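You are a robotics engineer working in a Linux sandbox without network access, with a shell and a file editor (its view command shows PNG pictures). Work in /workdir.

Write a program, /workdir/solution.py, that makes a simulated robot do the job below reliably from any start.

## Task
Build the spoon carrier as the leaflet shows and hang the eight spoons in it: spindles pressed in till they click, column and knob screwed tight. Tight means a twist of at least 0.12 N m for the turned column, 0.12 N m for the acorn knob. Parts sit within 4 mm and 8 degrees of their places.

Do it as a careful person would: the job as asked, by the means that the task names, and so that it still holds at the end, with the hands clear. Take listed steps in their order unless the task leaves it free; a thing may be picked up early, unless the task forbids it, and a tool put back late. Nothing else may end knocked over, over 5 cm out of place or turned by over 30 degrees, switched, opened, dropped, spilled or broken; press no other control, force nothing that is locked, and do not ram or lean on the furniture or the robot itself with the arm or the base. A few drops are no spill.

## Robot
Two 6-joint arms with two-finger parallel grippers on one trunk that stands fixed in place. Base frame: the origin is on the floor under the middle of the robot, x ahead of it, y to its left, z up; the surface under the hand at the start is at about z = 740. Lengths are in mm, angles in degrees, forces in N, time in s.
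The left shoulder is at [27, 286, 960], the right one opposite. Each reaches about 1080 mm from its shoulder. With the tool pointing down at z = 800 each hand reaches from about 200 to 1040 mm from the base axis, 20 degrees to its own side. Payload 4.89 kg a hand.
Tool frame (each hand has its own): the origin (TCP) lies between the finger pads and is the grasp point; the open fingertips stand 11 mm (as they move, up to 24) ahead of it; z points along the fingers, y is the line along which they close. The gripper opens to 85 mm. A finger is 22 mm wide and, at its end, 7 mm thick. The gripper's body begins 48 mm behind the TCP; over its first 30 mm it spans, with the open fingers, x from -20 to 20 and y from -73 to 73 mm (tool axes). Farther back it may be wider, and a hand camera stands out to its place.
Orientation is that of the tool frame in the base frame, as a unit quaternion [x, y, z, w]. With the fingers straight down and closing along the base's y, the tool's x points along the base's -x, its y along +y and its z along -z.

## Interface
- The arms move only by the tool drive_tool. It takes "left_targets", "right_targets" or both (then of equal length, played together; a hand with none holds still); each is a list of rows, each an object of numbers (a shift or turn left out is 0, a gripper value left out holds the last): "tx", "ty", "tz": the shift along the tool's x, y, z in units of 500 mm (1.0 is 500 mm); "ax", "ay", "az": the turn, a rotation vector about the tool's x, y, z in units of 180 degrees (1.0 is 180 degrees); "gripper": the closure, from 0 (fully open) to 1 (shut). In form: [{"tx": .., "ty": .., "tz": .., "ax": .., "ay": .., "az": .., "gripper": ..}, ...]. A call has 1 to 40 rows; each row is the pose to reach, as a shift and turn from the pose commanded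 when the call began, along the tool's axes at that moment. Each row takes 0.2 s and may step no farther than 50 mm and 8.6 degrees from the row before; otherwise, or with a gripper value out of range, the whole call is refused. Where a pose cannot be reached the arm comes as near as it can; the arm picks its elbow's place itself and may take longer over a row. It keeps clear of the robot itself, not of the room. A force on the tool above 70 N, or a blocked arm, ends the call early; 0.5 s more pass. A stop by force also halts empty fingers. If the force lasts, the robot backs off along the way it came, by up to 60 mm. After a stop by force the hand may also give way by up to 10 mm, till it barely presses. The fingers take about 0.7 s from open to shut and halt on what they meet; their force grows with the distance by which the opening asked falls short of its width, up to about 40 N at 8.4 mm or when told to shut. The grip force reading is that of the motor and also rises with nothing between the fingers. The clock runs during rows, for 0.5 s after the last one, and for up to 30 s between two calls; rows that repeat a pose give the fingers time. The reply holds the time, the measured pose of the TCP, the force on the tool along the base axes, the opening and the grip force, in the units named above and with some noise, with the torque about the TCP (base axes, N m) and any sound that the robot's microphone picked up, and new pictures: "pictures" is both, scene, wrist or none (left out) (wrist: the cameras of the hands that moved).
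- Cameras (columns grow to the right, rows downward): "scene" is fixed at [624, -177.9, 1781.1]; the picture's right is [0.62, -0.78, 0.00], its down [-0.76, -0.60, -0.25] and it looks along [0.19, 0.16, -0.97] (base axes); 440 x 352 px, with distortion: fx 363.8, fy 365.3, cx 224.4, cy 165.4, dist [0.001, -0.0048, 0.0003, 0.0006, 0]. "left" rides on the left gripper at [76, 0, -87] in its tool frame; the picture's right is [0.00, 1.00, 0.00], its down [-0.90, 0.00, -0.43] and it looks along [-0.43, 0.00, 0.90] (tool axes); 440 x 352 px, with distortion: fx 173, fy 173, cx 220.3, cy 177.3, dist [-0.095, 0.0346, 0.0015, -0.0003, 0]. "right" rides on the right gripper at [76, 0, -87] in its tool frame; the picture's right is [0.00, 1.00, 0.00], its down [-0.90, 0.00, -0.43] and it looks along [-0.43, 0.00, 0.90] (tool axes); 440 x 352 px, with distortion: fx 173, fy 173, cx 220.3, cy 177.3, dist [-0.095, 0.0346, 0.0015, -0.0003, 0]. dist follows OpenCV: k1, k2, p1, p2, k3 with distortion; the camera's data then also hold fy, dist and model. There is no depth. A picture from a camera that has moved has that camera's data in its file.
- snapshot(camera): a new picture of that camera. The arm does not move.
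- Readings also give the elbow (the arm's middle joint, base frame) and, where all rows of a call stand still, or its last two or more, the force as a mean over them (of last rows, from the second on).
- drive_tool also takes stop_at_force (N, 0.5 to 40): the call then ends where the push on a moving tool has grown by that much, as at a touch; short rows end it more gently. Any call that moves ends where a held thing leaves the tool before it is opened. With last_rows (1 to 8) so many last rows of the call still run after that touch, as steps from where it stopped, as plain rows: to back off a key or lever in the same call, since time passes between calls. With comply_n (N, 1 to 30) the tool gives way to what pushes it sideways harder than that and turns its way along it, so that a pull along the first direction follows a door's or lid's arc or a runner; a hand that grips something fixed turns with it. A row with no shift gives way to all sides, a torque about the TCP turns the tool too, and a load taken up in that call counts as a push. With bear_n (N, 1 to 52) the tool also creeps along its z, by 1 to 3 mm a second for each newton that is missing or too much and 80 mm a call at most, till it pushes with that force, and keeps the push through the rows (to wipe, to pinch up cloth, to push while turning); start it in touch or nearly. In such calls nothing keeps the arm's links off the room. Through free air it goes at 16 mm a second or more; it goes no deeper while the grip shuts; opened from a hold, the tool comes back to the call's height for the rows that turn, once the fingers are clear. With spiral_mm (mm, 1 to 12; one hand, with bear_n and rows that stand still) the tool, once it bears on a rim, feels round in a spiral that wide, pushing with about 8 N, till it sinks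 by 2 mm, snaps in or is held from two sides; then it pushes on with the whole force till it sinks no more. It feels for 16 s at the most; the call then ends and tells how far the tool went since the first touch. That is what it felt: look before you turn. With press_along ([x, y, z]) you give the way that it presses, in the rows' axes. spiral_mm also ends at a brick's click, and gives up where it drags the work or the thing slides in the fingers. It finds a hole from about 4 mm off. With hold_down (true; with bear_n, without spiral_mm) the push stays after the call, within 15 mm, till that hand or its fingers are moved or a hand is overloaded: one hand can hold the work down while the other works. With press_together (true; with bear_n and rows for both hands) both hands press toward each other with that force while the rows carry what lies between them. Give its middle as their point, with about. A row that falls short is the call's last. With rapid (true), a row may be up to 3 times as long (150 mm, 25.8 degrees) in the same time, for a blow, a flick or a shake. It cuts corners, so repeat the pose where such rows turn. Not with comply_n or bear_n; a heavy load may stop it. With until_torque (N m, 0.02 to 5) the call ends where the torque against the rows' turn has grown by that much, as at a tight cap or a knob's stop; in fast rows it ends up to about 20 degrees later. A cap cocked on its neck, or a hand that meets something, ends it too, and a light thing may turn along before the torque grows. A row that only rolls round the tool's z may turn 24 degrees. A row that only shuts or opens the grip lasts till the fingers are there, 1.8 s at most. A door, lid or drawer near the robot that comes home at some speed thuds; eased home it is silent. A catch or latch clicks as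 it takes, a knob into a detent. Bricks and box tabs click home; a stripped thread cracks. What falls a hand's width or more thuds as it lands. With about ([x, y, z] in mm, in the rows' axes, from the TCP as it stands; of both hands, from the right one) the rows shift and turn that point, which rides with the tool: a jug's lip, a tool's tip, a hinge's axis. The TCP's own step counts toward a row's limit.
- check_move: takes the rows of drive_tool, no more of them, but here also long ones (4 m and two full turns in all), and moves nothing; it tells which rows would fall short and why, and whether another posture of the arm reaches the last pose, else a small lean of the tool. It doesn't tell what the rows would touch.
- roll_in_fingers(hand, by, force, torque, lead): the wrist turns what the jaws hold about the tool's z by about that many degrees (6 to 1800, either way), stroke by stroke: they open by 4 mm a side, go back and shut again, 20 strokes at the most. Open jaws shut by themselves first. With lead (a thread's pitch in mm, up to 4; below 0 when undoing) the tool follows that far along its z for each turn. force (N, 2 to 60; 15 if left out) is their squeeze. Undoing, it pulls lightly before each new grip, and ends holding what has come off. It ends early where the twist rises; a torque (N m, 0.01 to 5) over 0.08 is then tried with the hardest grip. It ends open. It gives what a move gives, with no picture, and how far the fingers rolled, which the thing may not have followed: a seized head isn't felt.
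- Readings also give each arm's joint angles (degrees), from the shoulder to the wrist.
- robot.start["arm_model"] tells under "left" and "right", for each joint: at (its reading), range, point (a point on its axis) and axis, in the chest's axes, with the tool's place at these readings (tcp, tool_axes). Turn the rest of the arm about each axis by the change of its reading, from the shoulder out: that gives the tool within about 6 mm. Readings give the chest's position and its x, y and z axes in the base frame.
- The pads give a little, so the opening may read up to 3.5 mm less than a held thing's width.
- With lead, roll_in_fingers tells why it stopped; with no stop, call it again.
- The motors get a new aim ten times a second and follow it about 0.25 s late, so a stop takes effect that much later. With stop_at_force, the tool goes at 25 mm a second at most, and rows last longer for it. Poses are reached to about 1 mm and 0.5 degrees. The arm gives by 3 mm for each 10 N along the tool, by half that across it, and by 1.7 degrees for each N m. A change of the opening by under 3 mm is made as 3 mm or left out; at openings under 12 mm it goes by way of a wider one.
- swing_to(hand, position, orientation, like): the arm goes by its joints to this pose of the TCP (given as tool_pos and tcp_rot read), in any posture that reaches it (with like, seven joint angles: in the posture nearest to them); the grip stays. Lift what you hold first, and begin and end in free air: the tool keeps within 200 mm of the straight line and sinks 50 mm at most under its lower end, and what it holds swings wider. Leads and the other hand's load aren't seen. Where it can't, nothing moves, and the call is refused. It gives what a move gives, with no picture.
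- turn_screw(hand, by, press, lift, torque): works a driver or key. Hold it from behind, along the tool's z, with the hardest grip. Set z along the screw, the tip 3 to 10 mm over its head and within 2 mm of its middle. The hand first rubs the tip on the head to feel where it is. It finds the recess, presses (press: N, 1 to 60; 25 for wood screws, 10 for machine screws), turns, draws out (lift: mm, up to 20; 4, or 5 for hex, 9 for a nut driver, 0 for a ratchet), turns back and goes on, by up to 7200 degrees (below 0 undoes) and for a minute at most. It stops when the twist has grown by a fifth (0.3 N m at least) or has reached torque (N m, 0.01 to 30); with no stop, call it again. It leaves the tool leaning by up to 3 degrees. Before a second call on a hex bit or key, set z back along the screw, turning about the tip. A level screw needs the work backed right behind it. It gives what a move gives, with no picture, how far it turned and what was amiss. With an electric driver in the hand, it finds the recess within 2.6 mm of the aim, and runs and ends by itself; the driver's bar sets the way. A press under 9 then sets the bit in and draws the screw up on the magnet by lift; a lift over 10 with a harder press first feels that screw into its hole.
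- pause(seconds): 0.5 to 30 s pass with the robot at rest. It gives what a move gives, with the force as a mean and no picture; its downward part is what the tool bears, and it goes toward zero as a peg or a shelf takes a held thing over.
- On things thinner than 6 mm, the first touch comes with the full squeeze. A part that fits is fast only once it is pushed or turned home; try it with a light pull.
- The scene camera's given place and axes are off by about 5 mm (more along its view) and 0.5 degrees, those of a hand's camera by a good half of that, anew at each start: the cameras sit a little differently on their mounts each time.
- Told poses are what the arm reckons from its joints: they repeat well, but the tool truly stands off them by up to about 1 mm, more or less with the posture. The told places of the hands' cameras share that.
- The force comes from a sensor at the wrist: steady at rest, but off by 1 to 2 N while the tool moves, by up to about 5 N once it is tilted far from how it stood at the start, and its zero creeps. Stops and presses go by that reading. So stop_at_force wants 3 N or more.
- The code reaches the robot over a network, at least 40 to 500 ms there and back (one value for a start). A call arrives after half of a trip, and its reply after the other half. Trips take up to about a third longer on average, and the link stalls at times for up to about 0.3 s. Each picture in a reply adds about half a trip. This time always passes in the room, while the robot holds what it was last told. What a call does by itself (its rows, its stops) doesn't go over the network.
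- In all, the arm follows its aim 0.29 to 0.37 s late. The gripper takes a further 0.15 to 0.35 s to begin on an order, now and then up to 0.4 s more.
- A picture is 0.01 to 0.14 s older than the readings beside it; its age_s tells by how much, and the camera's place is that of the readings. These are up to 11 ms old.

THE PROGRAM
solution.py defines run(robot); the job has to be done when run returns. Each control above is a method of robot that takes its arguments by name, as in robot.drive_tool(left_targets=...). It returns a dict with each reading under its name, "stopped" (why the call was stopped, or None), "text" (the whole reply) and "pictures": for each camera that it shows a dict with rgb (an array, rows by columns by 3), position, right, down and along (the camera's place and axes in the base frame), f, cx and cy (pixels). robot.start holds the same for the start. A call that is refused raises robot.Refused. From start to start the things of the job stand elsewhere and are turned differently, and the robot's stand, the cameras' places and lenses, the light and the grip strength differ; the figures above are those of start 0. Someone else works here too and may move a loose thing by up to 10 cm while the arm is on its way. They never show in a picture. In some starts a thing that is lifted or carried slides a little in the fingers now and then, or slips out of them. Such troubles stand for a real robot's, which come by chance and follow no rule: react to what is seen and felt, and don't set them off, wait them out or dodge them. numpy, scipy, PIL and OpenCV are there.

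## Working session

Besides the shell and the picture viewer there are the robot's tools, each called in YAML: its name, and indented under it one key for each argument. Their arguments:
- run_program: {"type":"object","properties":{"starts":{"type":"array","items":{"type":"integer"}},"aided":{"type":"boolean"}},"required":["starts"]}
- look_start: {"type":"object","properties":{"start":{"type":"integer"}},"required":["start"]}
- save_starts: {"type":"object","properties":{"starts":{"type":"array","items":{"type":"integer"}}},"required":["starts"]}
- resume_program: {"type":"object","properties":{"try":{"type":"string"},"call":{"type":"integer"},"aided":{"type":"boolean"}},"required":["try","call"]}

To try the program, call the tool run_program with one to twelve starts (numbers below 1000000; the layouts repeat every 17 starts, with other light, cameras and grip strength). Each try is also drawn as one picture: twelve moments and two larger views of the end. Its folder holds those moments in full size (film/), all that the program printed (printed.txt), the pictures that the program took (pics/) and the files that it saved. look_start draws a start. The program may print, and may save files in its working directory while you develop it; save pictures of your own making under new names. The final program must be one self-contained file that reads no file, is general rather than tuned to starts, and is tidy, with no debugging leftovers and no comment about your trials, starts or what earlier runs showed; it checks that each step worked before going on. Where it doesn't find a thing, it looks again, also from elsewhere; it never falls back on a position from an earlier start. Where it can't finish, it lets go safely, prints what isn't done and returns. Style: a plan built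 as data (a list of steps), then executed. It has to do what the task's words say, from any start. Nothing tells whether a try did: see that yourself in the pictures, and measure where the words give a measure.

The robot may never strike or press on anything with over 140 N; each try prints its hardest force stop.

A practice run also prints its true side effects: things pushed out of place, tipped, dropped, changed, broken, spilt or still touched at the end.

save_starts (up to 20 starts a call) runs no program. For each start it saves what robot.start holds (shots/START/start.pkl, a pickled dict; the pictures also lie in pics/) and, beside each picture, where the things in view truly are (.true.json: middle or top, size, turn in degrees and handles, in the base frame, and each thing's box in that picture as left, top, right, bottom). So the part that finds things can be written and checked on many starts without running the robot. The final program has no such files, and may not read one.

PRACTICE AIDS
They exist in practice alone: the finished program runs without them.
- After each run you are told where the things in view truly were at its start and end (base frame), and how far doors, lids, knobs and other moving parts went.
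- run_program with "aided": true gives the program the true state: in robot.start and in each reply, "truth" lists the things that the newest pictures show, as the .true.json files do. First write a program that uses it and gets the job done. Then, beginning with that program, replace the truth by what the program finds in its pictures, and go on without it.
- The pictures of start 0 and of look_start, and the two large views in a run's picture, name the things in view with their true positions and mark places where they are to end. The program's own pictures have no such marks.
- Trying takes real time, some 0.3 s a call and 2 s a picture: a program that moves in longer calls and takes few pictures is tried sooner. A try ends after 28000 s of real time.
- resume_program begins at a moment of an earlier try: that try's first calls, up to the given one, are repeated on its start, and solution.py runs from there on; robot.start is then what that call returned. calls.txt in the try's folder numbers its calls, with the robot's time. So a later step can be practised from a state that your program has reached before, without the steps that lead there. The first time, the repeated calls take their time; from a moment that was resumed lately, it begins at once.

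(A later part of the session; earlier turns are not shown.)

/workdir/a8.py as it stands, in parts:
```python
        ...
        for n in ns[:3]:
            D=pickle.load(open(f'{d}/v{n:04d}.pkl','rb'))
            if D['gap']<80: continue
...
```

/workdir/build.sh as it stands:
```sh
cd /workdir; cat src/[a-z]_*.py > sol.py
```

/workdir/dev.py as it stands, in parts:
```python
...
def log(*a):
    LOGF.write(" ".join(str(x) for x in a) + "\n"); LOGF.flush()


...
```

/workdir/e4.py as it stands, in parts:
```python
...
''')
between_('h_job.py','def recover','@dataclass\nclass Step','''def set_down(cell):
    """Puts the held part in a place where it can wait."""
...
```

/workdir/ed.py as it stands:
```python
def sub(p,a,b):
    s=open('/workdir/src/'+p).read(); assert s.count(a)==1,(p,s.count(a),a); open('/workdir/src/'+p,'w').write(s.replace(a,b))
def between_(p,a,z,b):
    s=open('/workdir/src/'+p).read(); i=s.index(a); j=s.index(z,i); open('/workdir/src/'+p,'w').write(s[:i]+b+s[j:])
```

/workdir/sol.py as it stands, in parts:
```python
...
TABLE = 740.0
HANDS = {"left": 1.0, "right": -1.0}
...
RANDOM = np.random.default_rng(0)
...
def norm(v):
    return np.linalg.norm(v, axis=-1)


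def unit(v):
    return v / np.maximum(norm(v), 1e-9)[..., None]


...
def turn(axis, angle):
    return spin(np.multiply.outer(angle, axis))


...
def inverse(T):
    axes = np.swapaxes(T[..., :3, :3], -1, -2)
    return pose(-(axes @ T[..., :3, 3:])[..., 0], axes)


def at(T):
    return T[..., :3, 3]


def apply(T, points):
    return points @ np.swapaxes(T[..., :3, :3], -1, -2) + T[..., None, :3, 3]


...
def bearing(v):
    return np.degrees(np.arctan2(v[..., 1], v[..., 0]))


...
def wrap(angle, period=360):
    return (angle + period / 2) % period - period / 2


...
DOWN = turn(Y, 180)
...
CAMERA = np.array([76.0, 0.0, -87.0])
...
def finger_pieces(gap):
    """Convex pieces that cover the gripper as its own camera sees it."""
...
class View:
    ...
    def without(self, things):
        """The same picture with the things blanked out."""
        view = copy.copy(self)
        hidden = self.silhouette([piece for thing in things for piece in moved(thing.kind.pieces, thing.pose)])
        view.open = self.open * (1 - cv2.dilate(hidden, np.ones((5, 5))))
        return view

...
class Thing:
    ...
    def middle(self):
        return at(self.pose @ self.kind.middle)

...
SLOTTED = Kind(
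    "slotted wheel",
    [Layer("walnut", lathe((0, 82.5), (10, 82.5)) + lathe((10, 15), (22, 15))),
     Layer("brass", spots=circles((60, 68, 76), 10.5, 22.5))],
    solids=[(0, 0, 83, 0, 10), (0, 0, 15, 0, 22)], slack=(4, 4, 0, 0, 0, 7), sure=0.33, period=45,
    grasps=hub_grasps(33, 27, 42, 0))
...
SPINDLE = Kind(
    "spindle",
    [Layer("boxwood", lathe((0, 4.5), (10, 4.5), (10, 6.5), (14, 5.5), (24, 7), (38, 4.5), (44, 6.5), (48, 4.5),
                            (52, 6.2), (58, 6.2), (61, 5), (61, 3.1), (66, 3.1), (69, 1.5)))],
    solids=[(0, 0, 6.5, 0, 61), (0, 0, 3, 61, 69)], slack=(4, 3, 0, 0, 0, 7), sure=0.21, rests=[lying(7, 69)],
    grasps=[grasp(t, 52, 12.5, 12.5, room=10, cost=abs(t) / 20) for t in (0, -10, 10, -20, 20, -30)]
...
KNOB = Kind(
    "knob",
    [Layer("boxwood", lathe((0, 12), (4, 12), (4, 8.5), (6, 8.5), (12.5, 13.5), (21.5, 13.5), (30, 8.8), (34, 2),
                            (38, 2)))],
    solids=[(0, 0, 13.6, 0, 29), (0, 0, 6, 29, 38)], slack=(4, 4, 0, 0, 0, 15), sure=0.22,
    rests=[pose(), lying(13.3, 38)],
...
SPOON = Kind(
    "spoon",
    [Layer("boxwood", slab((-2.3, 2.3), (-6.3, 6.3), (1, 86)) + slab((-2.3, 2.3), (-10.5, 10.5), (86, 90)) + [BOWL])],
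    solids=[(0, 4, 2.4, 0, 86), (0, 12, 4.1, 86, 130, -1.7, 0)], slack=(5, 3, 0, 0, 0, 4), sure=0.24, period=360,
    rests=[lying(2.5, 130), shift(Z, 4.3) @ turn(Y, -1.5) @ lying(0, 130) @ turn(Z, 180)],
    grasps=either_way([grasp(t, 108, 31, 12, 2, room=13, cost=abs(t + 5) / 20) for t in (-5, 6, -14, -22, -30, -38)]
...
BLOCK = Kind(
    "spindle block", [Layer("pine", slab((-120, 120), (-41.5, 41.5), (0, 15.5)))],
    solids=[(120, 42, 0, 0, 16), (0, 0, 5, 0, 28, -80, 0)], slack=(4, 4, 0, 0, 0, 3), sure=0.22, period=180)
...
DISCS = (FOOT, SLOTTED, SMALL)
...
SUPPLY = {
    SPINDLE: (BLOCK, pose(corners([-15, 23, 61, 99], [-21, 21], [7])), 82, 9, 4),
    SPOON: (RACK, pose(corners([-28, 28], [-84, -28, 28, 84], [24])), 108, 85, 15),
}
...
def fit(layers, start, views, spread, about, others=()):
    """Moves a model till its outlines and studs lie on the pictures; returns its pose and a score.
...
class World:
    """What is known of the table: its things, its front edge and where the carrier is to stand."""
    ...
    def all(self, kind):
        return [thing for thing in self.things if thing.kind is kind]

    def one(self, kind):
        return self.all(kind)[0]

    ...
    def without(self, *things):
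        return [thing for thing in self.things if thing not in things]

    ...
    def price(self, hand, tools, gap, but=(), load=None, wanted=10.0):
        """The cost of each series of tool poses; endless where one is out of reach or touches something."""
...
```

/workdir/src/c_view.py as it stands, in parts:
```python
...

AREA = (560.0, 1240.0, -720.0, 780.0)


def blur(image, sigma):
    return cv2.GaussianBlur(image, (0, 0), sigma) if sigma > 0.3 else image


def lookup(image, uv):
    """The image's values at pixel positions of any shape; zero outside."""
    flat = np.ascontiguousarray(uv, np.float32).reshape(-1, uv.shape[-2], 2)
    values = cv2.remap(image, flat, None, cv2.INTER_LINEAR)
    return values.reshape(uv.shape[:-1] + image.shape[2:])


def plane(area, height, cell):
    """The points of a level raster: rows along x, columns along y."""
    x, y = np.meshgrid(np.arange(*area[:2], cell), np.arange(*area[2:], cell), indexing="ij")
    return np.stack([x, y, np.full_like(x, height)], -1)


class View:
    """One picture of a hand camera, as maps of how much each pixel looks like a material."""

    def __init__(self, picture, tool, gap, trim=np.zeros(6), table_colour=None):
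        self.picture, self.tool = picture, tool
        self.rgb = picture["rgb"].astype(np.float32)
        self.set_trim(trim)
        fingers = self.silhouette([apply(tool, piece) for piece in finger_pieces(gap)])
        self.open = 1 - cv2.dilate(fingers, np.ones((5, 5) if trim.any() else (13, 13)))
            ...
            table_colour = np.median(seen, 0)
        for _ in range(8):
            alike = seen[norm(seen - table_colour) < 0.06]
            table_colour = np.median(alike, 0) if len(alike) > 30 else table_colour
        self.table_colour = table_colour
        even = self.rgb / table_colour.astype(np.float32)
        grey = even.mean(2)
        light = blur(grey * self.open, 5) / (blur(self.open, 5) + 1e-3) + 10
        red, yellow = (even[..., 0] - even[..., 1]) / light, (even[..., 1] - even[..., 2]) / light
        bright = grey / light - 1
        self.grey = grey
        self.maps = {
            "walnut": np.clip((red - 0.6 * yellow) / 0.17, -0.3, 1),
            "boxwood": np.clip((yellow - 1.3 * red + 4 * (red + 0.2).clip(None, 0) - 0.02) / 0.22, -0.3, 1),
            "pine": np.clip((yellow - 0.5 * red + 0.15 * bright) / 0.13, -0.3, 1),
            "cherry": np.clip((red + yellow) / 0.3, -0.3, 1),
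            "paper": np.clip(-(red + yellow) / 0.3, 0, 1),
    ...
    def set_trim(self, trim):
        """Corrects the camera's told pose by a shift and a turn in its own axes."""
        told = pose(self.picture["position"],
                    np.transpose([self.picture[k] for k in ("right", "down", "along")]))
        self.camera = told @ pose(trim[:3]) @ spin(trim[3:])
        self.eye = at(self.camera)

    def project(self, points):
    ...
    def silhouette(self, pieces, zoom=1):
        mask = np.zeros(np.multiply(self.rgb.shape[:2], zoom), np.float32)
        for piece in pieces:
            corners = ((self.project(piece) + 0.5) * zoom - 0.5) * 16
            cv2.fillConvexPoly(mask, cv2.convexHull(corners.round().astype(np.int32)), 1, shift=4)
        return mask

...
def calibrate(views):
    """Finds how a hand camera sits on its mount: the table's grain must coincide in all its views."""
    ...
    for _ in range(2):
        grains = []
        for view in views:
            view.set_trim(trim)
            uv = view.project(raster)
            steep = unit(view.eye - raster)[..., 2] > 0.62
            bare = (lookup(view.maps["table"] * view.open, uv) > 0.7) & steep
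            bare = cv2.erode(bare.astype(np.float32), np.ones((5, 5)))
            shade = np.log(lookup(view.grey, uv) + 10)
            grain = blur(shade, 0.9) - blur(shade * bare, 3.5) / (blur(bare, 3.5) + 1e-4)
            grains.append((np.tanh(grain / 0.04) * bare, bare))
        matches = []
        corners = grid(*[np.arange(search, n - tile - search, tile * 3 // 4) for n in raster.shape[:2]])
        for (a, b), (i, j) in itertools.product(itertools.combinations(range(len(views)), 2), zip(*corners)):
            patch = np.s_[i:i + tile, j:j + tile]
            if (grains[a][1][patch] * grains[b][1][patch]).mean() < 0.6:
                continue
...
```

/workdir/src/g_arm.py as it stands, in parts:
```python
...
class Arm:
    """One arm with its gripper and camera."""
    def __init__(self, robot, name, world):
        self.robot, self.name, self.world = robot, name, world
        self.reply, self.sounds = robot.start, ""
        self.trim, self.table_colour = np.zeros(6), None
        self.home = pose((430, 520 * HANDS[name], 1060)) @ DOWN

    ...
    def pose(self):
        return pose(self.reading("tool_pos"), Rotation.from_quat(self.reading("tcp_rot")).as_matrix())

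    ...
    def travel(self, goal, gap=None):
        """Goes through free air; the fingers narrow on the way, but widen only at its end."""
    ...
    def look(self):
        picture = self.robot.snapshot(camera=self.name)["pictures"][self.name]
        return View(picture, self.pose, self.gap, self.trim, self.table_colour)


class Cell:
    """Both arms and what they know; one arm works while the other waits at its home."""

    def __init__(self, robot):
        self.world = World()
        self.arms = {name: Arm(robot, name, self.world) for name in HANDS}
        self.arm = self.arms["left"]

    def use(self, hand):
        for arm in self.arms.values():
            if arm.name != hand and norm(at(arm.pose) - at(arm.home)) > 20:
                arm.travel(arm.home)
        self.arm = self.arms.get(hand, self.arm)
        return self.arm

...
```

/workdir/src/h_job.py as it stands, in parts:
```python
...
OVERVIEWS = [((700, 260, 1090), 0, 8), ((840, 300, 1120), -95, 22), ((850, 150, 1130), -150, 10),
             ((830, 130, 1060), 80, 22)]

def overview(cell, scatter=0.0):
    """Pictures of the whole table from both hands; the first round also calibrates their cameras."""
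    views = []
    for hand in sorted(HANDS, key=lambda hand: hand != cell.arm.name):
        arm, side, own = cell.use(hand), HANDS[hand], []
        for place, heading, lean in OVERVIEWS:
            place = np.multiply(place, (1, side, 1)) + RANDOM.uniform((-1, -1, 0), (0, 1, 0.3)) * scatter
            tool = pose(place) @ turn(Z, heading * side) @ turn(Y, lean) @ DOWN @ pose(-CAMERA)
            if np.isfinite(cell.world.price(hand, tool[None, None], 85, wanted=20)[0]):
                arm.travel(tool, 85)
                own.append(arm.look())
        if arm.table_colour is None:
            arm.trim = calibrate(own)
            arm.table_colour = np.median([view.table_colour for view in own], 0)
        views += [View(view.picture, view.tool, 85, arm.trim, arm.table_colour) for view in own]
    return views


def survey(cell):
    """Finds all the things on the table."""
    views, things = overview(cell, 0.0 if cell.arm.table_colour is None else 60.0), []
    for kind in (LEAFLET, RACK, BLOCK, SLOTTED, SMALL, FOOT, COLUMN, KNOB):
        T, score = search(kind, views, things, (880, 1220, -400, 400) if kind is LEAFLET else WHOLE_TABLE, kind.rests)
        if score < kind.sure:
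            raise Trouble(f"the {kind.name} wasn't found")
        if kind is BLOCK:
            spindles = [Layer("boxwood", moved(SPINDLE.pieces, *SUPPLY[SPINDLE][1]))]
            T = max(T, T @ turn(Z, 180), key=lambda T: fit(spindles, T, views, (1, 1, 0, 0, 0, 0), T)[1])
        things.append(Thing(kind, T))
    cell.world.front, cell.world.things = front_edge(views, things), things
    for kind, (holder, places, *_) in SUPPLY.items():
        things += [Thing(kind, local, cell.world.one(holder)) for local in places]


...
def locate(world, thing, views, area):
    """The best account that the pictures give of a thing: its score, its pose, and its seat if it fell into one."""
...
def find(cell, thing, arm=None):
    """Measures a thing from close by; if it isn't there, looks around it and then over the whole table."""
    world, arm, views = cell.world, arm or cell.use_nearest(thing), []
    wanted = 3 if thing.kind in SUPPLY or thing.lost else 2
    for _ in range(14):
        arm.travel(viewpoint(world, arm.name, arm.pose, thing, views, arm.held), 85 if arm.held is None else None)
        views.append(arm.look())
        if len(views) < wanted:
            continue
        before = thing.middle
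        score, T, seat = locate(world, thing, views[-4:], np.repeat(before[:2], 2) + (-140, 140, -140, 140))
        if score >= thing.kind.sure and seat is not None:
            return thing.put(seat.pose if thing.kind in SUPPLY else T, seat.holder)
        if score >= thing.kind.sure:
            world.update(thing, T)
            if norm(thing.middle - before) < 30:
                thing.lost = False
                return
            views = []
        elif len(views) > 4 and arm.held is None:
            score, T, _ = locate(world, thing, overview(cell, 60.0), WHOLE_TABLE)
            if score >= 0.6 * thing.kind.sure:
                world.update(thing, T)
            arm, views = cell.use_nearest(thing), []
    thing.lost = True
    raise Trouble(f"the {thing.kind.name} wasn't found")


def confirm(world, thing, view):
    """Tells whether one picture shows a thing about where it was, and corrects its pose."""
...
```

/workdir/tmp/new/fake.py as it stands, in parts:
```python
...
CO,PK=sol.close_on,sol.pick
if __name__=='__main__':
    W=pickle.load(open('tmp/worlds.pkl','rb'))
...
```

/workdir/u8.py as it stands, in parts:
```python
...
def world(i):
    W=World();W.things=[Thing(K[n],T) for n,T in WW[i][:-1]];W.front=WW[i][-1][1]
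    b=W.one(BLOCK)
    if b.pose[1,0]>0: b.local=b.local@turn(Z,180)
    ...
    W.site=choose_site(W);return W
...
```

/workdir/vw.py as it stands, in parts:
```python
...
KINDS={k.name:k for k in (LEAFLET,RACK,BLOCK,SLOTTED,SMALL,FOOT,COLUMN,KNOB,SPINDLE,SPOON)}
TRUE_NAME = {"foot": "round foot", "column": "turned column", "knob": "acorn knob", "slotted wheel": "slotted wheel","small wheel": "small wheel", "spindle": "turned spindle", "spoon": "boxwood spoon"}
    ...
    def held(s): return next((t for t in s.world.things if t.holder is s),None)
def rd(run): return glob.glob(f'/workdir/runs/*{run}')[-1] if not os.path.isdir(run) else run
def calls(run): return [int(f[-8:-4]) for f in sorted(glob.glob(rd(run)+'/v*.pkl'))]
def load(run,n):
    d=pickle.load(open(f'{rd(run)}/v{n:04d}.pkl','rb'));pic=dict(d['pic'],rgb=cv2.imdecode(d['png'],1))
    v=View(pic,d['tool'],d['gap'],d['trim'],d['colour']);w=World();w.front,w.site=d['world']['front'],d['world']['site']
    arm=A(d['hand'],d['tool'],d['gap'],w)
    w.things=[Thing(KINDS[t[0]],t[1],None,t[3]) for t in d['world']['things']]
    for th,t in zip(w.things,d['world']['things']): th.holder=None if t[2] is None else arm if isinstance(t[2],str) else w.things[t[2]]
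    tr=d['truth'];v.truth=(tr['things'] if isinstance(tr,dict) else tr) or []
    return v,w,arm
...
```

```bash
cd /workdir; rm -rf src_old4; cp -r src src_old4; export OMP_NUM_THREADS=1; cat > /tmp/e1.py <<'E'
from ed import *
sub('c_view.py','''AREA = (560.0, 1240.0, -720.0, 780.0)
''','''AREA = (560.0, 1240.0, -720.0, 780.0)
BURNT = 250  # From this value on, a colour channel counts as overexposed.
''')
between_('c_view.py','class View:','        red, yellow =','''def table_colour(colours, guess=None):
    """The commonest of the colours; with a guess, the nearest common tint, as bright as the guess."""
    tints = unit(colours[colours.max(1) < BURNT])
    if guess is None:
        tint = tints[20 * cKDTree(tints).query_ball_point(tints[::20], 0.012, return_length=True).argmax()]
        guess = tint * np.median((colours / tint).max(1))
    tint = unit(guess)
    for _ in range(8):
        alike = tints[norm(tints - tint) < 0.034]
        tint = unit(np.median(alike, 0)) if len(alike) > 30 else tint
    return tint * norm(guess)


class View:
    """One picture of a hand camera, as maps of how much each pixel looks like a material."""

    def __init__(self, picture, tool, gap, trim, colour):
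        self.picture, self.tool, self.gap = picture, tool, gap
        self.rgb = picture["rgb"].astype(np.float32)
        self.set_trim(trim)
        fingers = self.silhouette([apply(tool, piece) for piece in finger_pieces(gap)])
        self.open = 1 - cv2.dilate(fingers, np.ones((5, 5) if trim.any() else (13, 13)))
        uv = self.project(plane((640, 1080, -650, 700), TABLE, 10))
        self.colours = lookup(self.rgb, uv)[lookup(self.open, uv) > 0.9]
        even = self.rgb / table_colour(self.colours, colour).astype(np.float32)
        # Where wood is overexposed, the channels that aren't stand in for those that are.
        burnt, peak = self.rgb > BURNT, even.max(2, keepdims=True)
        even = np.where(burnt & ~burnt.all(2, keepdims=True) & (peak < 1.32), peak, even)
        grey = even.mean(2)
        light = blur(grey * self.open, 5) / (blur(self.open, 5) + 1e-3) + 0.077
''')
sub('c_view.py','np.log(lookup(view.grey, uv) + 10)','np.log(lookup(view.grey, uv) + 0.077)')
sub('g_arm.py','self.trim, self.table_colour = np.zeros(6), None','self.trim, self.table_colour, self.overviews = np.zeros(6), np.full(3, 130.0), []')
sub('g_arm.py','''        return View(picture, self.pose, self.gap, self.trim, self.table_colour)
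''','''        return View(picture, self.pose, self.gap, self.trim, self.table_colour)

    def calibrated(self, views):
        """The same views with this camera's colour and mounting, which its first overviews tell."""
        def renewed(views):
            return [View(view.picture, view.tool, view.gap, self.trim, self.table_colour) for view in views]

        if not self.trim.any():
            self.overviews += views
            self.table_colour = table_colour(np.concatenate([view.colours for view in self.overviews]))
            self.trim = calibrate(renewed(self.overviews))
        return renewed(views)
''')
between_('h_job.py','def overview(','def survey','''def overview(cell):
    """Pictures of the whole table from both hands, from other places each time."""
    views = []
    for hand in sorted(HANDS, key=lambda hand: hand != cell.arm.name):
        arm, side, own = cell.use(hand), HANDS[hand], []
        for place, heading, lean in OVERVIEWS:
            place = np.multiply(place, (1, side, 1)) + RANDOM.uniform((-60, -60, 0), (0, 60, 18)) * bool(arm.overviews)
            tool = pose(place) @ turn(Z, heading * side) @ turn(Y, lean) @ DOWN @ pose(-CAMERA)
            if np.isfinite(cell.world.price(hand, tool[None, None], 85, wanted=20)[0]):
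                arm.travel(tool, 85)
                own.append(arm.look())
        views += arm.calibrated(own)
    return views


''')
sub('h_job.py','overview(cell, 0.0 if cell.arm.table_colour is None else 60.0), []','overview(cell), []')
sub('h_job.py','overview(cell, 60.0)','overview(cell)')
E
PYTHONPATH=. python /tmp/e1.py; sh build.sh
python - <<'E'
s=open('/workdir/vw.py').read()
s=s.replace("    v=View(pic,d['tool'],d['gap'],d['trim'],d['colour']);","""    col=d['colour']
    if col is None: col=np.full(3,130.)
    elif col.mean()<3: col=col*level(rd(run),d['hand'])
    v=View(pic,d['tool'],d['gap'],d['trim'],col);v.hand=d['hand'];""")
s=s.replace("def load(run,n):","""import functools
@functools.cache
def level(r,hand):
    ds=[pickle.load(open(f'{r}/v{n:04d}.pkl','rb')) for n in calls(r)[:8]]
    c=[View(dict(d['pic'],rgb=cv2.imdecode(d['png'],1)),d['tool'],d['gap'],d['trim'],np.full(3,130.)).colours for d in ds if d['hand']==hand]
    return table_colour(np.concatenate(c)).mean() if c else 130.
def load(run,n):""")
open('/workdir/vw.py','w').write(s)
E
cat > x1.py <<'E'
from vw import *
import time
# the real survey / locate / confirm, on saved pictures; GAIN=a,b,c simulates other cameras
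def degrade(pic):
    g=os.environ.get('GAIN'); im=pic['rgb'].astype(np.float32)
    if os.environ.get('BLUR'): im=blur(im,float(os.environ['BLUR']))
    if g: im=im*np.array(eval(g))*degrade.k
    if g or os.environ.get('NOISE'): im=im+np.random.normal(0,float(os.environ.get('NOISE',1)),im.shape)
    return dict(pic,rgb=im.clip(0,255).round().astype(np.uint8))
for run in sys.argv[1:]:
    ns = calls(run)[:8]; raw = [load(run, n)[0] for n in ns]
    vs = []; info=[]
    for h in HANDS:
        if not [v for v in raw if v.hand==h]: continue
        degrade.k=1/level(rd(run),h)
        arm=Arm(type('r',(),dict(start=None)),h,None)
        own = [View(degrade(v.picture),v.tool,85,arm.trim,arm.table_colour) for v in raw if v.hand == h][:4]
        try: vs += arm.calibrated(own)
        except Trouble as t: info+=[t]
        info+=[arm.table_colour.round(),(arm.trim*[1,1,1,10,10,10])]
    sol.overview = lambda c: vs
    class C: world = World()
    try: survey(C)
    except Trouble as t: print(run,t,*info); continue
    w = C.world; out = []
    truth = [t for v in raw for t in v.truth]
    for th in w.things:
        c = [t for t in truth if t['name'] == TRUE_NAME.get(th.kind.name)]
        if c and (th.holder is None or th is w.all(th.kind)[0]): out.append(f"{th.kind.name[:5]} {min(norm(th.middle - t['centre']) for t in c):.0f}")
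    print(run, *out, *info)
    if run == sys.argv[1]:
        for k in (KNOB, BLOCK, SPOON, SPINDLE, SLOTTED):
            th = w.one(k); r = locate(w, th, vs[:3], np.repeat(th.middle[:2], 2) + (-140, 140, -140, 140)); print(k.name, round(r[0],2), confirm(w, th.root, vs[0]),end='; ')
        print()
E
python x1.py 028_start68 034_start112 034_start113 033_start95 &
GAIN=230,230,230 python x1.py 028_start68 034_start113 033_start95 > tmp/o2; wait; cat tmp/o2
```

```text
028_start68 slott 1 small 0 foot 0 colum 2 knob 1 spind 1 spoon 1 [155. 124.  95.] [-0.2 -0.5  3.1  0.7  1.   0.3] [172. 135. 103.] [ 0.3  3.2  0.4  0.1 -1.9 -2.1]
knob 0.33 True; spindle block 0.56 True; spoon 0.05 True; spindle 0.45 True; slotted wheel 0.6 True; 
034_start112 slott 0 small 1 foot 1 colum 2 knob 10 spind 1 spoon 4 [279. 226. 180.] [-0.4 -0.5  3.6 -0.8 -1.8  1.9]
034_start113 slott 1 small 0 foot 2 colum 1 knob 1 spind 1 spoon 2 [124. 104.  83.] [ 1.8  1.9 -4.  -2.2 -0.5 -1.5] [166. 143. 114.] [ 0.2  0.6  2.   1.9 -0.5 -1. ]
033_start95 slott 1 small 1 foot 0 colum 1 knob 1 spind 1 spoon 2 [150. 119.  89.] [ 2.9  1.8 -2.5 -2.7 -0.5 -0.3] [202. 169. 134.] [ 1.1  1.4 -3.8 -1.2 -0.2 -0.9]
028_start68 slott 1 small 1 foot 0 colum 2 knob 14 spind 1 spoon 2 [291. 225. 169.] [-0.3 -0.6  3.1  0.7  1.1  0.2] [299. 222. 167.] [ 0.1  3.2  0.7  0.2 -1.7 -2.1]
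knob 0.41 True; spindle block 0.37 True; spoon 0.05 True; spindle 0.33 True; slotted wheel 0.61 True; 
034_start113 slott 1 small 0 foot 2 colum 2 knob 5 spind 2 spoon 2 [278. 227. 179.] [ 1.9  1.8 -4.  -2.4 -0.7 -1.2] [271. 229. 180.] [ 0.   0.8  2.3  2.2 -0.2 -1. ]
033_start95 slott 1 small 1 foot 1 colum 1 knob 20 spind 1 spoon 1 [291. 224. 165.] [ 2.7  1.6 -2.9 -2.8 -0.3 -0.7] [281. 227. 179.] [ 1.3  1.6 -3.8 -0.9 -0.5 -0.8]
```

```bash
cd /workdir; cat ds.py; echo ----; cat a3.py; echo ----; cat a1.py
```

```text
"""dataset: every find of a stray spindle/spoon in a run"""
from vw import *
import re
def finds(pattern,kind):
    for d in sorted(glob.glob('runs/'+pattern)):
        L=open(d+'/log.txt').read().split('\n');start=0
        for i,l in enumerate(L):
            if l.startswith(('FIND','CONFIRM','PICK','DRAGGED','DEVDROP','STEP')):
                if l.startswith(f'FIND {kind} ') and not l.startswith(('FIND spoon rack','FIND spindle block')):
                    ns=[int(x.split()[0]) for x in L[start:i] if x.endswith(' look')]
                    if ns: yield d,ns,not L[i-1].startswith('TROUBLE'),l,[x for x in L[start:i] if x.startswith('  locate')]
                start=i
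def stray(d,ns,kind):
    """world at the first view, the thing sought, and the true candidates that no known part explains"""
    v,w,arm=load(d,ns[0])
    c=[t for t in w.things if t.kind.name==kind and t.lost] or [t for t in w.things if t.kind.name==kind and t.holder is None]
    th=c[0];known=[t.middle for t in w.things if t.kind.name==kind and t is not th]
    tr={}
    for n in ns[:5]:
        for t in load(d,n)[0].truth:
            if t['name']==TRUE_NAME[kind] and min(norm(k-t['centre']) for k in known)>7: tr[tuple(np.round(t['centre'],-1))]=t
    return w,th,list(tr.values())
----
"""knob finds and stray confirms with the present maps"""
from ds import *
for d,ns,ok,l,loc in finds(sys.argv[1],'knob'):
    v,w,arm=load(d,ns[0]);th=w.one(KNOB);vs=[load(d,n)[0] for n in ns[:3]]
    tr=[t for v in vs for t in v.truth if t['name']=='acorn knob']
    s,T,seat=locate(w,th,vs,np.repeat(th.middle[:2],2)+(-140,140,-140,140))
    e=at(T@KNOB.middle)-tr[-1]['centre'] if tr else None
    print(d[-2:],ns[0],len(vs),f'{s:.2f}',loc[0][-6:],e,f"tilt {slant(T[:3,2]):.0f}/{tr and tr[-1]['tilt']}",flush=True)
----
"""locate on the saved stray finds"""
from ds import *
import time
kind=sys.argv[1];K=KINDS[kind];part,parts=int(sys.argv[2]),int(sys.argv[3])
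data=pickle.load(open(f'tmp/ds_{kind}.pkl','rb'));seen=set();out=[]
for d,ns,ok,tr in data:
    key=(d,tuple(tuple(np.round(np.array(t['centre'])/6)) for t in tr))
    if key in seen or not tr: continue
    seen.add(key);out.append((d,ns,tr))
for d,ns,tr in out[part::parts]:
    w,th,_=stray(d,ns[:1],kind);t0=time.time()
    vs=[load(d,n)[0] for n in ns[:4]][:3+(len(ns)>3)]
    s,T,seat=locate(w,th,vs,np.repeat(th.middle[:2],2)+(-140,140,-140,140))
    m=at(T@K.middle);t=min(tr,key=lambda t:norm(m-t['centre']));e=m-t['centre']
    inarea=np.abs(th.middle-t['centre'])[:2].max()<140
    face=''
    if K is SPOON: face=f"up {T[2,0]<0:d}/{np.cross(T[:3,2],turn(Z,t['yaw'])[:3,0])[2]<0:d}"
    oth=[o for o in w.without(th) if not o.lost]
    print(d[-2:],ns[0],len(vs),f'{s:.2f}','GOOD' if norm(e)<5 else 'bad ' if inarea else 'far ',np.array(t['centre']),e,f"tilt {slant(T[:3,2]):.0f}/{t['tilt']}",face,'seat' if seat else '',f'fill {filled(K,T,[v.without([o for o in oth if o.kind.material==K.material]) for v in vs],oth):.2f} {time.time()-t0:.0f}s',flush=True)
```

```bash
cd /workdir; export OMP_NUM_THREADS=1; ls -d runs/029* runs/028* | tr '\n' ' '; cat > b1.py <<'E'
"""finds and confirms of plain runs, with simulated other cameras: python b1.py PATTERN MODE..."""
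from vw import *
MODES=dict(plain=(None,0,0),bright=((225,225,225),0,1),dark=((55,55,55),0,1.6),blue=((120,170,210),0,1),blurry=(None,1.5,1))
def degraded(d,n,mode):
    v,w,arm=load(d,n); g,b,noise=MODES[mode]
    dd=pickle.load(open(f'{d}/v{n:04d}.pkl','rb')); col=dd['colour']; col=col*level(d,v.hand) if col.mean()<3 else col
    k=np.ones(3) if g is None else np.array(g)/col.mean()
    im=(blur(v.rgb,b)*k+np.random.normal(0,noise,v.rgb.shape)).clip(0,255).round().astype(np.uint8)
    u=View(dict(v.picture,rgb=im),v.tool,v.gap,dd['trim'],col*k);u.truth=v.truth;return u
def events(d):
    L=open(d+'/log.txt').read().split('\n');start=0
    for i,l in enumerate(L):
        if l.startswith(('FIND','CONFIRM','PICK','DRAGGED','DEVDROP','STEP')):
            if l.startswith(('FIND','CONFIRM')):
                ns=[int(x.split()[0]) for x in L[start:i] if x.endswith(' look')]
                name=max((k for k in KINDS if l.split(' ',1)[1].startswith(k+' ')),key=len)
                if ns and not L[i-1].startswith('TROUBLE'): yield l.split()[0],KINDS[name],ns
            start=i
if __name__=='__main__':
  res={}
  only=os.environ.get('ONLY')
  for d in sorted(glob.glob('/workdir/runs/'+sys.argv[1])):
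    cnt={}
    for what,K,ns in events(d):
        if K in SUPPLY or (only and K.name not in only.split(',')): continue
        cnt[what,K]=cnt.get((what,K),0)+1
        if cnt[what,K]>3 and cnt[what,K]%4: continue
        ref=None
        for mode in ['plain']+sys.argv[2:]:
            _,w,arm=load(d,ns[-1]);th=w.one(K)
            vs=[degraded(d,n,mode) for n in (ns[-2:] if what=='FIND' else ns[-1:])]
            if what=='FIND': s,T,_=locate(w,th,vs,np.repeat(th.middle[:2],2)+(-140,140,-140,140))
            else:
                slack=np.multiply(K.slack,(1,1,0,0,0,1)).clip(0,7 if K in DISCS else 1.5)
                T,s=fit(K.layers,th.pose,vs,slack,pose(th.middle),w.without(th))
            if ref is None: ref=T
            e=norm(at(T@K.middle)-at(ref@K.middle)); a=abs(wrap(bearing((inverse(ref)@T)[:3,0]),K.period)) if K.period else np.degrees(np.arccos(min(1,T[:3,2]@ref[:3,2])))
            res.setdefault((what,K.name,mode),[]).append((s/K.sure/(1 if what=='FIND' else .8),e,a,d[-2:],ns[-1]))
  for k in sorted(res):
    r=res[k];a=np.array([x[:3] for x in r])
    print(f"{k[0][:4]} {k[1]:14s}{k[2]:7s} n{len(r):3d} margin min {a[:,0].min():.2f} med {np.median(a[:,0]):.2f}  dev med {np.median(a[:,1]):.1f} max {a[:,1].max():.1f}  deg med {np.median(a[:,2]):.1f} max {a[:,2].max():.1f}",[x[3:] for x in r if x[0]<1 or x[1]>3][:3])
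E
(time python b1.py '029_start7[0-3]' bright dark > tmp/o1 2>&1) 2>&1 | grep real & python b1.py '029_start7[0-3]' blue blurry | grep -v plain > tmp/o2 2>&1; wait; cat tmp/o1 tmp/o2 | sort
```

```text
runs/028_start68 runs/028_start69 runs/028_start70 runs/028_start71 runs/028_start72 runs/028_start73 runs/028_start74 runs/028_start75 runs/028_start77 runs/028_start78 runs/028_start80 runs/028_start82 runs/029_start68 runs/029_start69 runs/029_start70 runs/029_start71 runs/029_start72 runs/029_start73 runs/029_start74 runs/029_start75 runs/029_start77 runs/029_start78 runs/029_start80 runs/029_start82 real	3m23.615s
CONF column        blue    n  5 margin min 1.50 med 2.19  dev med 0.1 max 1.5  deg med 0.1 max 0.9 []
CONF column        blurry  n  5 margin min 1.43 med 1.85  dev med 0.2 max 0.3  deg med 0.1 max 0.2 []
CONF column        bright  n  5 margin min 1.35 med 2.17  dev med 0.5 max 0.8  deg med 0.2 max 0.8 []
CONF column        dark    n  5 margin min 1.34 med 1.98  dev med 0.5 max 1.1  deg med 0.1 max 0.3 []
CONF column        plain   n  5 margin min 1.68 med 2.21  dev med 0.0 max 0.0  deg med 0.0 max 0.0 []
CONF foot          blue    n  7 margin min 1.96 med 2.38  dev med 0.1 max 0.2  deg med 0.0 max 0.0 []
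CONF foot          blurry  n  7 margin min 1.58 med 1.88  dev med 0.2 max 0.4  deg med 0.0 max 0.0 []
CONF foot          bright  n  7 margin min 2.10 med 2.42  dev med 0.3 max 0.7  deg med 0.0 max 0.0 []
CONF foot          dark    n  7 margin min 1.68 med 1.98  dev med 0.5 max 1.3  deg med 0.0 max 0.0 []
CONF foot          plain   n  7 margin min 1.97 med 2.40  dev med 0.0 max 0.0  deg med 0.0 max 0.0 []
CONF knob          blue    n  7 margin min 1.85 med 2.61  dev med 0.1 max 1.3  deg med 0.1 max 0.3 []
CONF knob          blurry  n  7 margin min 1.44 med 2.11  dev med 0.3 max 0.7  deg med 0.0 max 0.4 []
CONF knob          bright  n  7 margin min 1.13 med 1.76  dev med 1.4 max 3.8  deg med 0.2 max 1.9 [('70', 43)]
CONF knob          dark    n  7 margin min 1.56 med 2.19  dev med 0.5 max 0.9  deg med 0.1 max 0.6 []
CONF knob          plain   n  7 margin min 1.86 med 2.59  dev med 0.0 max 0.0  deg med 0.0 max 0.0 []
CONF slotted wheel blue    n 26 margin min 0.40 med 2.91  dev med 0.1 max 3.2  deg med 0.0 max 2.1 [('71', 432)]
CONF slotted wheel blurry  n 26 margin min 0.33 med 2.01  dev med 0.2 max 1.7  deg med 0.1 max 2.5 [('71', 432)]
CONF slotted wheel bright  n 26 margin min 0.59 med 2.34  dev med 0.7 max 2.0  deg med 0.2 max 2.9 [('71', 432)]
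CONF slotted wheel dark    n 26 margin min 0.48 med 2.81  dev med 0.2 max 1.7  deg med 0.1 max 1.1 [('71', 432)]
CONF slotted wheel plain   n 26 margin min 0.43 med 2.89  dev med 0.0 max 0.0  deg med 0.0 max 0.0 [('71', 432)]
CONF small wheel   blue    n  5 margin min 3.27 med 3.83  dev med 0.1 max 0.2  deg med 0.2 max 0.6 []
CONF small wheel   blurry  n  5 margin min 2.57 med 3.34  dev med 0.3 max 0.5  deg med 0.4 max 1.0 []
CONF small wheel   bright  n  5 margin min 3.23 med 3.51  dev med 0.4 max 0.6  deg med 0.7 max 1.2 []
CONF small wheel   dark    n  5 margin min 3.13 med 3.67  dev med 0.2 max 0.3  deg med 0.2 max 1.2 []
CONF small wheel   plain   n  5 margin min 3.26 med 3.84  dev med 0.0 max 0.0  deg med 0.0 max 0.0 []
CONF spindle block blue    n 19 margin min 1.59 med 2.88  dev med 0.2 max 2.1  deg med 0.0 max 1.1 []
CONF spindle block blurry  n 19 margin min 1.35 med 2.17  dev med 0.3 max 1.4  deg med 0.0 max 1.5 []
CONF spindle block bright  n 19 margin min 0.70 med 1.80  dev med 1.6 max 2.8  deg med 0.2 max 3.2 [('73', 152), ('73', 170), ('73', 213)]
CONF spindle block dark    n 19 margin min 1.13 med 2.27  dev med 0.4 max 1.1  deg med 0.1 max 0.6 []
CONF spindle block plain   n 19 margin min 1.50 med 2.89  dev med 0.0 max 0.0  deg med 0.0 max 0.0 []
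CONF spoon rack    blue    n 16 margin min 1.76 med 2.19  dev med 0.1 max 1.4  deg med 0.0 max 0.7 []
CONF spoon rack    blurry  n 16 margin min 1.44 med 1.66  dev med 0.4 max 3.1  deg med 0.1 max 3.3 [('73', 406)]
CONF spoon rack    bright  n 16 margin min 1.31 med 1.97  dev med 0.6 max 4.3  deg med 0.3 max 3.9 [('70', 389), ('73', 374), ('73', 406)]
CONF spoon rack    dark    n 16 margin min 1.78 med 2.10  dev med 0.2 max 2.6  deg med 0.2 max 1.7 []
CONF spoon rack    plain   n 16 margin min 1.82 med 2.23  dev med 0.0 max 0.0  deg med 0.0 max 0.0 []
FIND column        blue    n  5 margin min 1.87 med 2.04  dev med 0.2 max 0.5  deg med 0.1 max 0.4 []
FIND column        blurry  n  5 margin min 1.55 med 1.68  dev med 0.3 max 0.8  deg med 0.1 max 0.3 []
FIND column        bright  n  5 margin min 1.54 med 1.95  dev med 0.5 max 1.5  deg med 0.5 max 1.2 []
FIND column        dark    n  5 margin min 1.53 med 1.66  dev med 0.4 max 0.5  deg med 0.2 max 0.2 []
FIND column        plain   n  5 margin min 1.88 med 2.07  dev med 0.0 max 0.0  deg med 0.0 max 0.0 []
FIND foot          blue    n 11 margin min 1.58 med 1.82  dev med 0.1 max 0.2  deg med 0.0 max 0.0 []
FIND foot          blurry  n 11 margin min 1.23 med 1.71  dev med 0.1 max 0.3  deg med 0.0 max 0.0 []
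FIND foot          bright  n 11 margin min 1.60 med 1.96  dev med 0.1 max 0.4  deg med 0.0 max 0.0 []
FIND foot          dark    n 11 margin min 1.32 med 1.76  dev med 0.2 max 0.5  deg med 0.0 max 0.0 []
FIND foot          plain   n 11 margin min 1.59 med 2.00  dev med 0.0 max 0.0  deg med 0.0 max 0.0 []
FIND knob          blue    n  7 margin min 0.72 med 2.35  dev med 0.2 max 9.0  deg med 0.1 max 166.6 [('72', 256)]
FIND knob          blurry  n  7 margin min 1.71 med 1.93  dev med 0.1 max 0.3  deg med 0.0 max 0.8 []
FIND knob          bright  n  7 margin min 0.63 med 1.30  dev med 3.2 max 132.1  deg med 0.3 max 73.2 [('70', 41), ('71', 57), ('72', 256)]
FIND knob          dark    n  7 margin min 1.74 med 2.02  dev med 0.2 max 0.4  deg med 0.1 max 1.1 []
FIND knob          plain   n  7 margin min 2.12 med 2.47  dev med 0.0 max 0.0  deg med 0.0 max 0.0 []
FIND slotted wheel blue    n 14 margin min 2.11 med 2.46  dev med 0.1 max 0.3  deg med 0.1 max 0.2 []
FIND slotted wheel blurry  n 14 margin min 1.57 med 1.93  dev med 0.3 max 0.6  deg med 0.1 max 0.3 []
FIND slotted wheel bright  n 14 margin min 1.75 med 2.22  dev med 0.4 max 1.0  deg med 0.2 max 0.6 []
FIND slotted wheel dark    n 14 margin min 2.01 med 2.35  dev med 0.2 max 0.5  deg med 0.1 max 0.3 []
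FIND slotted wheel plain   n 14 margin min 2.07 med 2.47  dev med 0.0 max 0.0  deg med 0.0 max 0.0 []
FIND small wheel   blue    n  5 margin min 2.59 med 2.86  dev med 0.0 max 0.1  deg med 0.1 max 0.2 []
FIND small wheel   blurry  n  5 margin min 1.90 med 2.35  dev med 0.1 max 0.2  deg med 0.2 max 0.5 []
FIND small wheel   bright  n  5 margin min 2.12 med 2.61  dev med 0.4 max 0.4  deg med 0.2 max 0.6 []
FIND small wheel   dark    n  5 margin min 2.48 med 2.69  dev med 0.1 max 0.3  deg med 0.1 max 0.2 []
FIND small wheel   plain   n  5 margin min 2.59 med 2.86  dev med 0.0 max 0.0  deg med 0.0 max 0.0 []
FIND spindle block blue    n  5 margin min 2.03 med 2.18  dev med 0.1 max 0.3  deg med 0.0 max 0.1 []
FIND spindle block blurry  n  5 margin min 1.46 med 1.66  dev med 0.3 max 0.4  deg med 0.1 max 0.1 []
FIND spindle block bright  n  5 margin min 0.34 med 1.27  dev med 2.1 max 101.3  deg med 0.1 max 5.4 [('70', 278), ('71', 176)]
FIND spindle block dark    n  5 margin min 1.67 med 1.71  dev med 0.2 max 0.6  deg med 0.1 max 0.2 []
FIND spindle block plain   n  5 margin min 2.03 med 2.17  dev med 0.0 max 0.0  deg med 0.0 max 0.0 []
FIND spoon rack    blue    n  7 margin min 1.86 med 2.09  dev med 0.0 max 0.1  deg med 0.0 max 0.1 []
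FIND spoon rack    blurry  n  7 margin min 1.37 med 1.58  dev med 0.2 max 2.2  deg med 0.0 max 1.4 []
FIND spoon rack    bright  n  7 margin min 1.41 med 1.96  dev med 0.2 max 3.9  deg med 0.1 max 1.9 [('70', 387)]
FIND spoon rack    dark    n  7 margin min 1.76 med 1.97  dev med 0.1 max 0.2  deg med 0.0 max 0.1 []
FIND spoon rack    plain   n  7 margin min 1.84 med 2.09  dev med 0.0 max 0.0  deg med 0.0 max 0.0 []
```

```bash
cd /workdir; for s in 109 111 116 118; do echo "=== $s"; grep -n "^TROUBLE\|^DEVDROP\|GIVEN\|^FIND spindle [0-9]\|^DRAG\|^STEP" runs/034_start$s/log.txt | sed -e 's/<.* attempt/</' | cut -c1-150 | grep -B14 GIVEN; done
```

```text
=== 109
233:DEVDROP spindle [763.4  56.5 952.8]
235:TROUBLE the spindle slipped out of the fingers < travel arrive drive call3 drive call3 call
257:FIND spindle 0.49 moved [ 21.5  41.3 -27.5] 174.5deg err [-0.1 -0.4  1. ] tilt 90/91
265:FIND spindle 0.47 moved [-0.1  0.3  0. ] 0.0deg err [-0.3 -0.1  1. ] tilt 90/91
293:FIND spindle 0.5 moved [-1.9  1.2 -0.2] 0.4deg err [-0.9  0.3  1. ] tilt 90/91
325:TROUBLE the spindle slipped out of the fingers < pick2 pick line arrive drive call3 call
340:FIND spindle 0.5 moved [ -9.8 -25.4 -11.5] 128.1deg err [-0.1  0.4  1. ] tilt 90/91
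348:FIND spindle 0.49 moved [-0.5 -1.2  0. ] 0.2deg err [-0.7 -0.8  1. ] tilt 90/91
365:TROUBLE the spindle slipped out of the fingers < carry place travel arrive drive call3 call
380:FIND spindle 0.49 moved [28.1 -3.4  5. ] 173.7deg err [-1.   0.6  1. ] tilt 90/91
388:FIND spindle 0.48 moved [ 0.5 -0.2  0. ] 0.3deg err [-0.5  0.3  1. ] tilt 90/91
415:FIND spindle 0.51 moved [-0.2  0.6  0. ] 0.2deg err [-0.3  0.9  1. ] tilt 90/91
451:DEVDROP spindle [904.8 297.2 863.7]
453:TROUBLE the spindle slipped out of the fingers < line arrive drive call3 drive call3 call
454:GIVEN UP ON spindle
=== 111
366:FIND spindle 0.51 moved [ 3.3 -1.3 -0.3] 0.5deg err [ 2.1 -1.   1. ] tilt 90/91
402:DEVDROP spindle [899.6 317.9 863.5]
404:TROUBLE the spindle slipped out of the fingers < line arrive drive call3 drive call3 call
419:FIND spindle 0.47 moved [ -4.6   0.8 -11.5] 118.9deg err [ 2.1 -0.3  1. ] tilt 90/91
427:FIND spindle 0.49 moved [-0.8 -0.3  0. ] 0.1deg err [ 1.3 -0.6  1. ] tilt 90/91
487:DEVDROP spindle [663.9 127.5 964.4]
489:TROUBLE the spindle slipped out of the fingers < travel arrive drive call3 drive call3 call
514:FIND spindle 0.63 moved [12.9 13.4 97. ] 144.6deg err [-0.3  0.9  0.5] tilt 90/91
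522:FIND spindle 0.67 moved [0.5 0.4 0. ] 0.0deg err [0.2 1.3 0.5] tilt 90/91
539:TROUBLE the spindle slipped out of the fingers < pick2 pick line arrive drive call3 call
562:FIND spindle 0.66 moved [ -3.5  -1.9 124.5] 0.5deg err [0.  1.3 0.5] tilt 90/91
570:FIND spindle 0.67 moved [-0.  0.  0.] 0.2deg err [-0.   1.3  0.5] tilt 90/91
608:DEVDROP spindle [677.4 140.  957. ]
610:TROUBLE the spindle slipped out of the fingers < travel arrive drive call3 drive call3 call
611:GIVEN UP ON spindle
=== 116
294:FIND spindle 0.52 moved [  3.1   6.5 -27.5] 165.0deg err [-106.6 -120.   -34. ] tilt 90/0
302:FIND spindle 0.57 moved [-0.5 -0.2  0. ] 0.2deg err [-107.1 -120.2  -34. ] tilt 90/0
327:FIND spindle 0.57 moved [4.5 1.5 0. ] 179.9deg err [ -29.5 -163.5  -34. ] tilt 90/0
363:DEVDROP spindle [742.  201.5 936.7]
365:TROUBLE the spindle slipped out of the fingers < travel arrive drive call3 drive call3 call
396:FIND spindle 0.53 moved [ 83.4 115.6 -27.5] 90.5deg err [-53.6  13.  -34. ] tilt 90/0
404:FIND spindle 0.53 moved [0.1 0.6 0. ] 2.0deg err [-53.5  13.6 -34. ] tilt 90/0
429:FIND spindle 0.58 moved [-1.2  0.3  0. ] 0.6deg err [ -36.3 -165.7  -34. ] tilt 90/0
461:DEVDROP spindle [878.5 342.5 863.8]
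463:TROUBLE the spindle slipped out of the fingers < line arrive drive call3 drive call3 call
478:FIND spindle 0.5 moved [  2.8   8.3 -11.5] 161.5deg err [  2.3  46.9 -18. ] tilt 90/0
486:FIND spindle 0.52 moved [-0.3 -0.1 -0. ] 1.2deg err [  2.   46.8 -18. ] tilt 90/0
536:TROUBLE the spindle block isn't where it was < mount3 mount carry pick3 pick2 pick
555:TROUBLE the fingers didn't close properly on the spindle < mount3 mount carry pick3 pick2 pick close_on
556:GIVEN UP ON spindle
=== 118
640:STEP 9 press in spindle 5 call 491 cpu 224
666:STEP 10 press in spindle 6 call 511 cpu 228
688:STEP 11 press in spindle 7 call 528 cpu 233
711:STEP 12 press in spindle 8 call 546 cpu 237
712:DRAG spindle [1179.2  234.2  747. ]
713:TROUBLE no hand gets at the spindle < mount3 mount carry drag2 drag plan_drag
714:DRAG spindle [1179.2  234.2  747. ]
715:TROUBLE no hand gets at the spindle < mount3 mount carry drag2 drag plan_drag
716:DRAG spindle [1179.2  234.2  747. ]
717:TROUBLE no hand gets at the spindle < mount3 mount carry drag2 drag plan_drag
718:DRAG spindle [1179.2  234.2  747. ]
719:TROUBLE no hand gets at the spindle < mount3 mount carry drag2 drag plan_drag
720:DRAG spindle [1179.2  234.2  747. ]
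721:TROUBLE no hand gets at the spindle < mount3 mount carry drag2 drag plan_drag
722:GIVEN UP ON spindle
```

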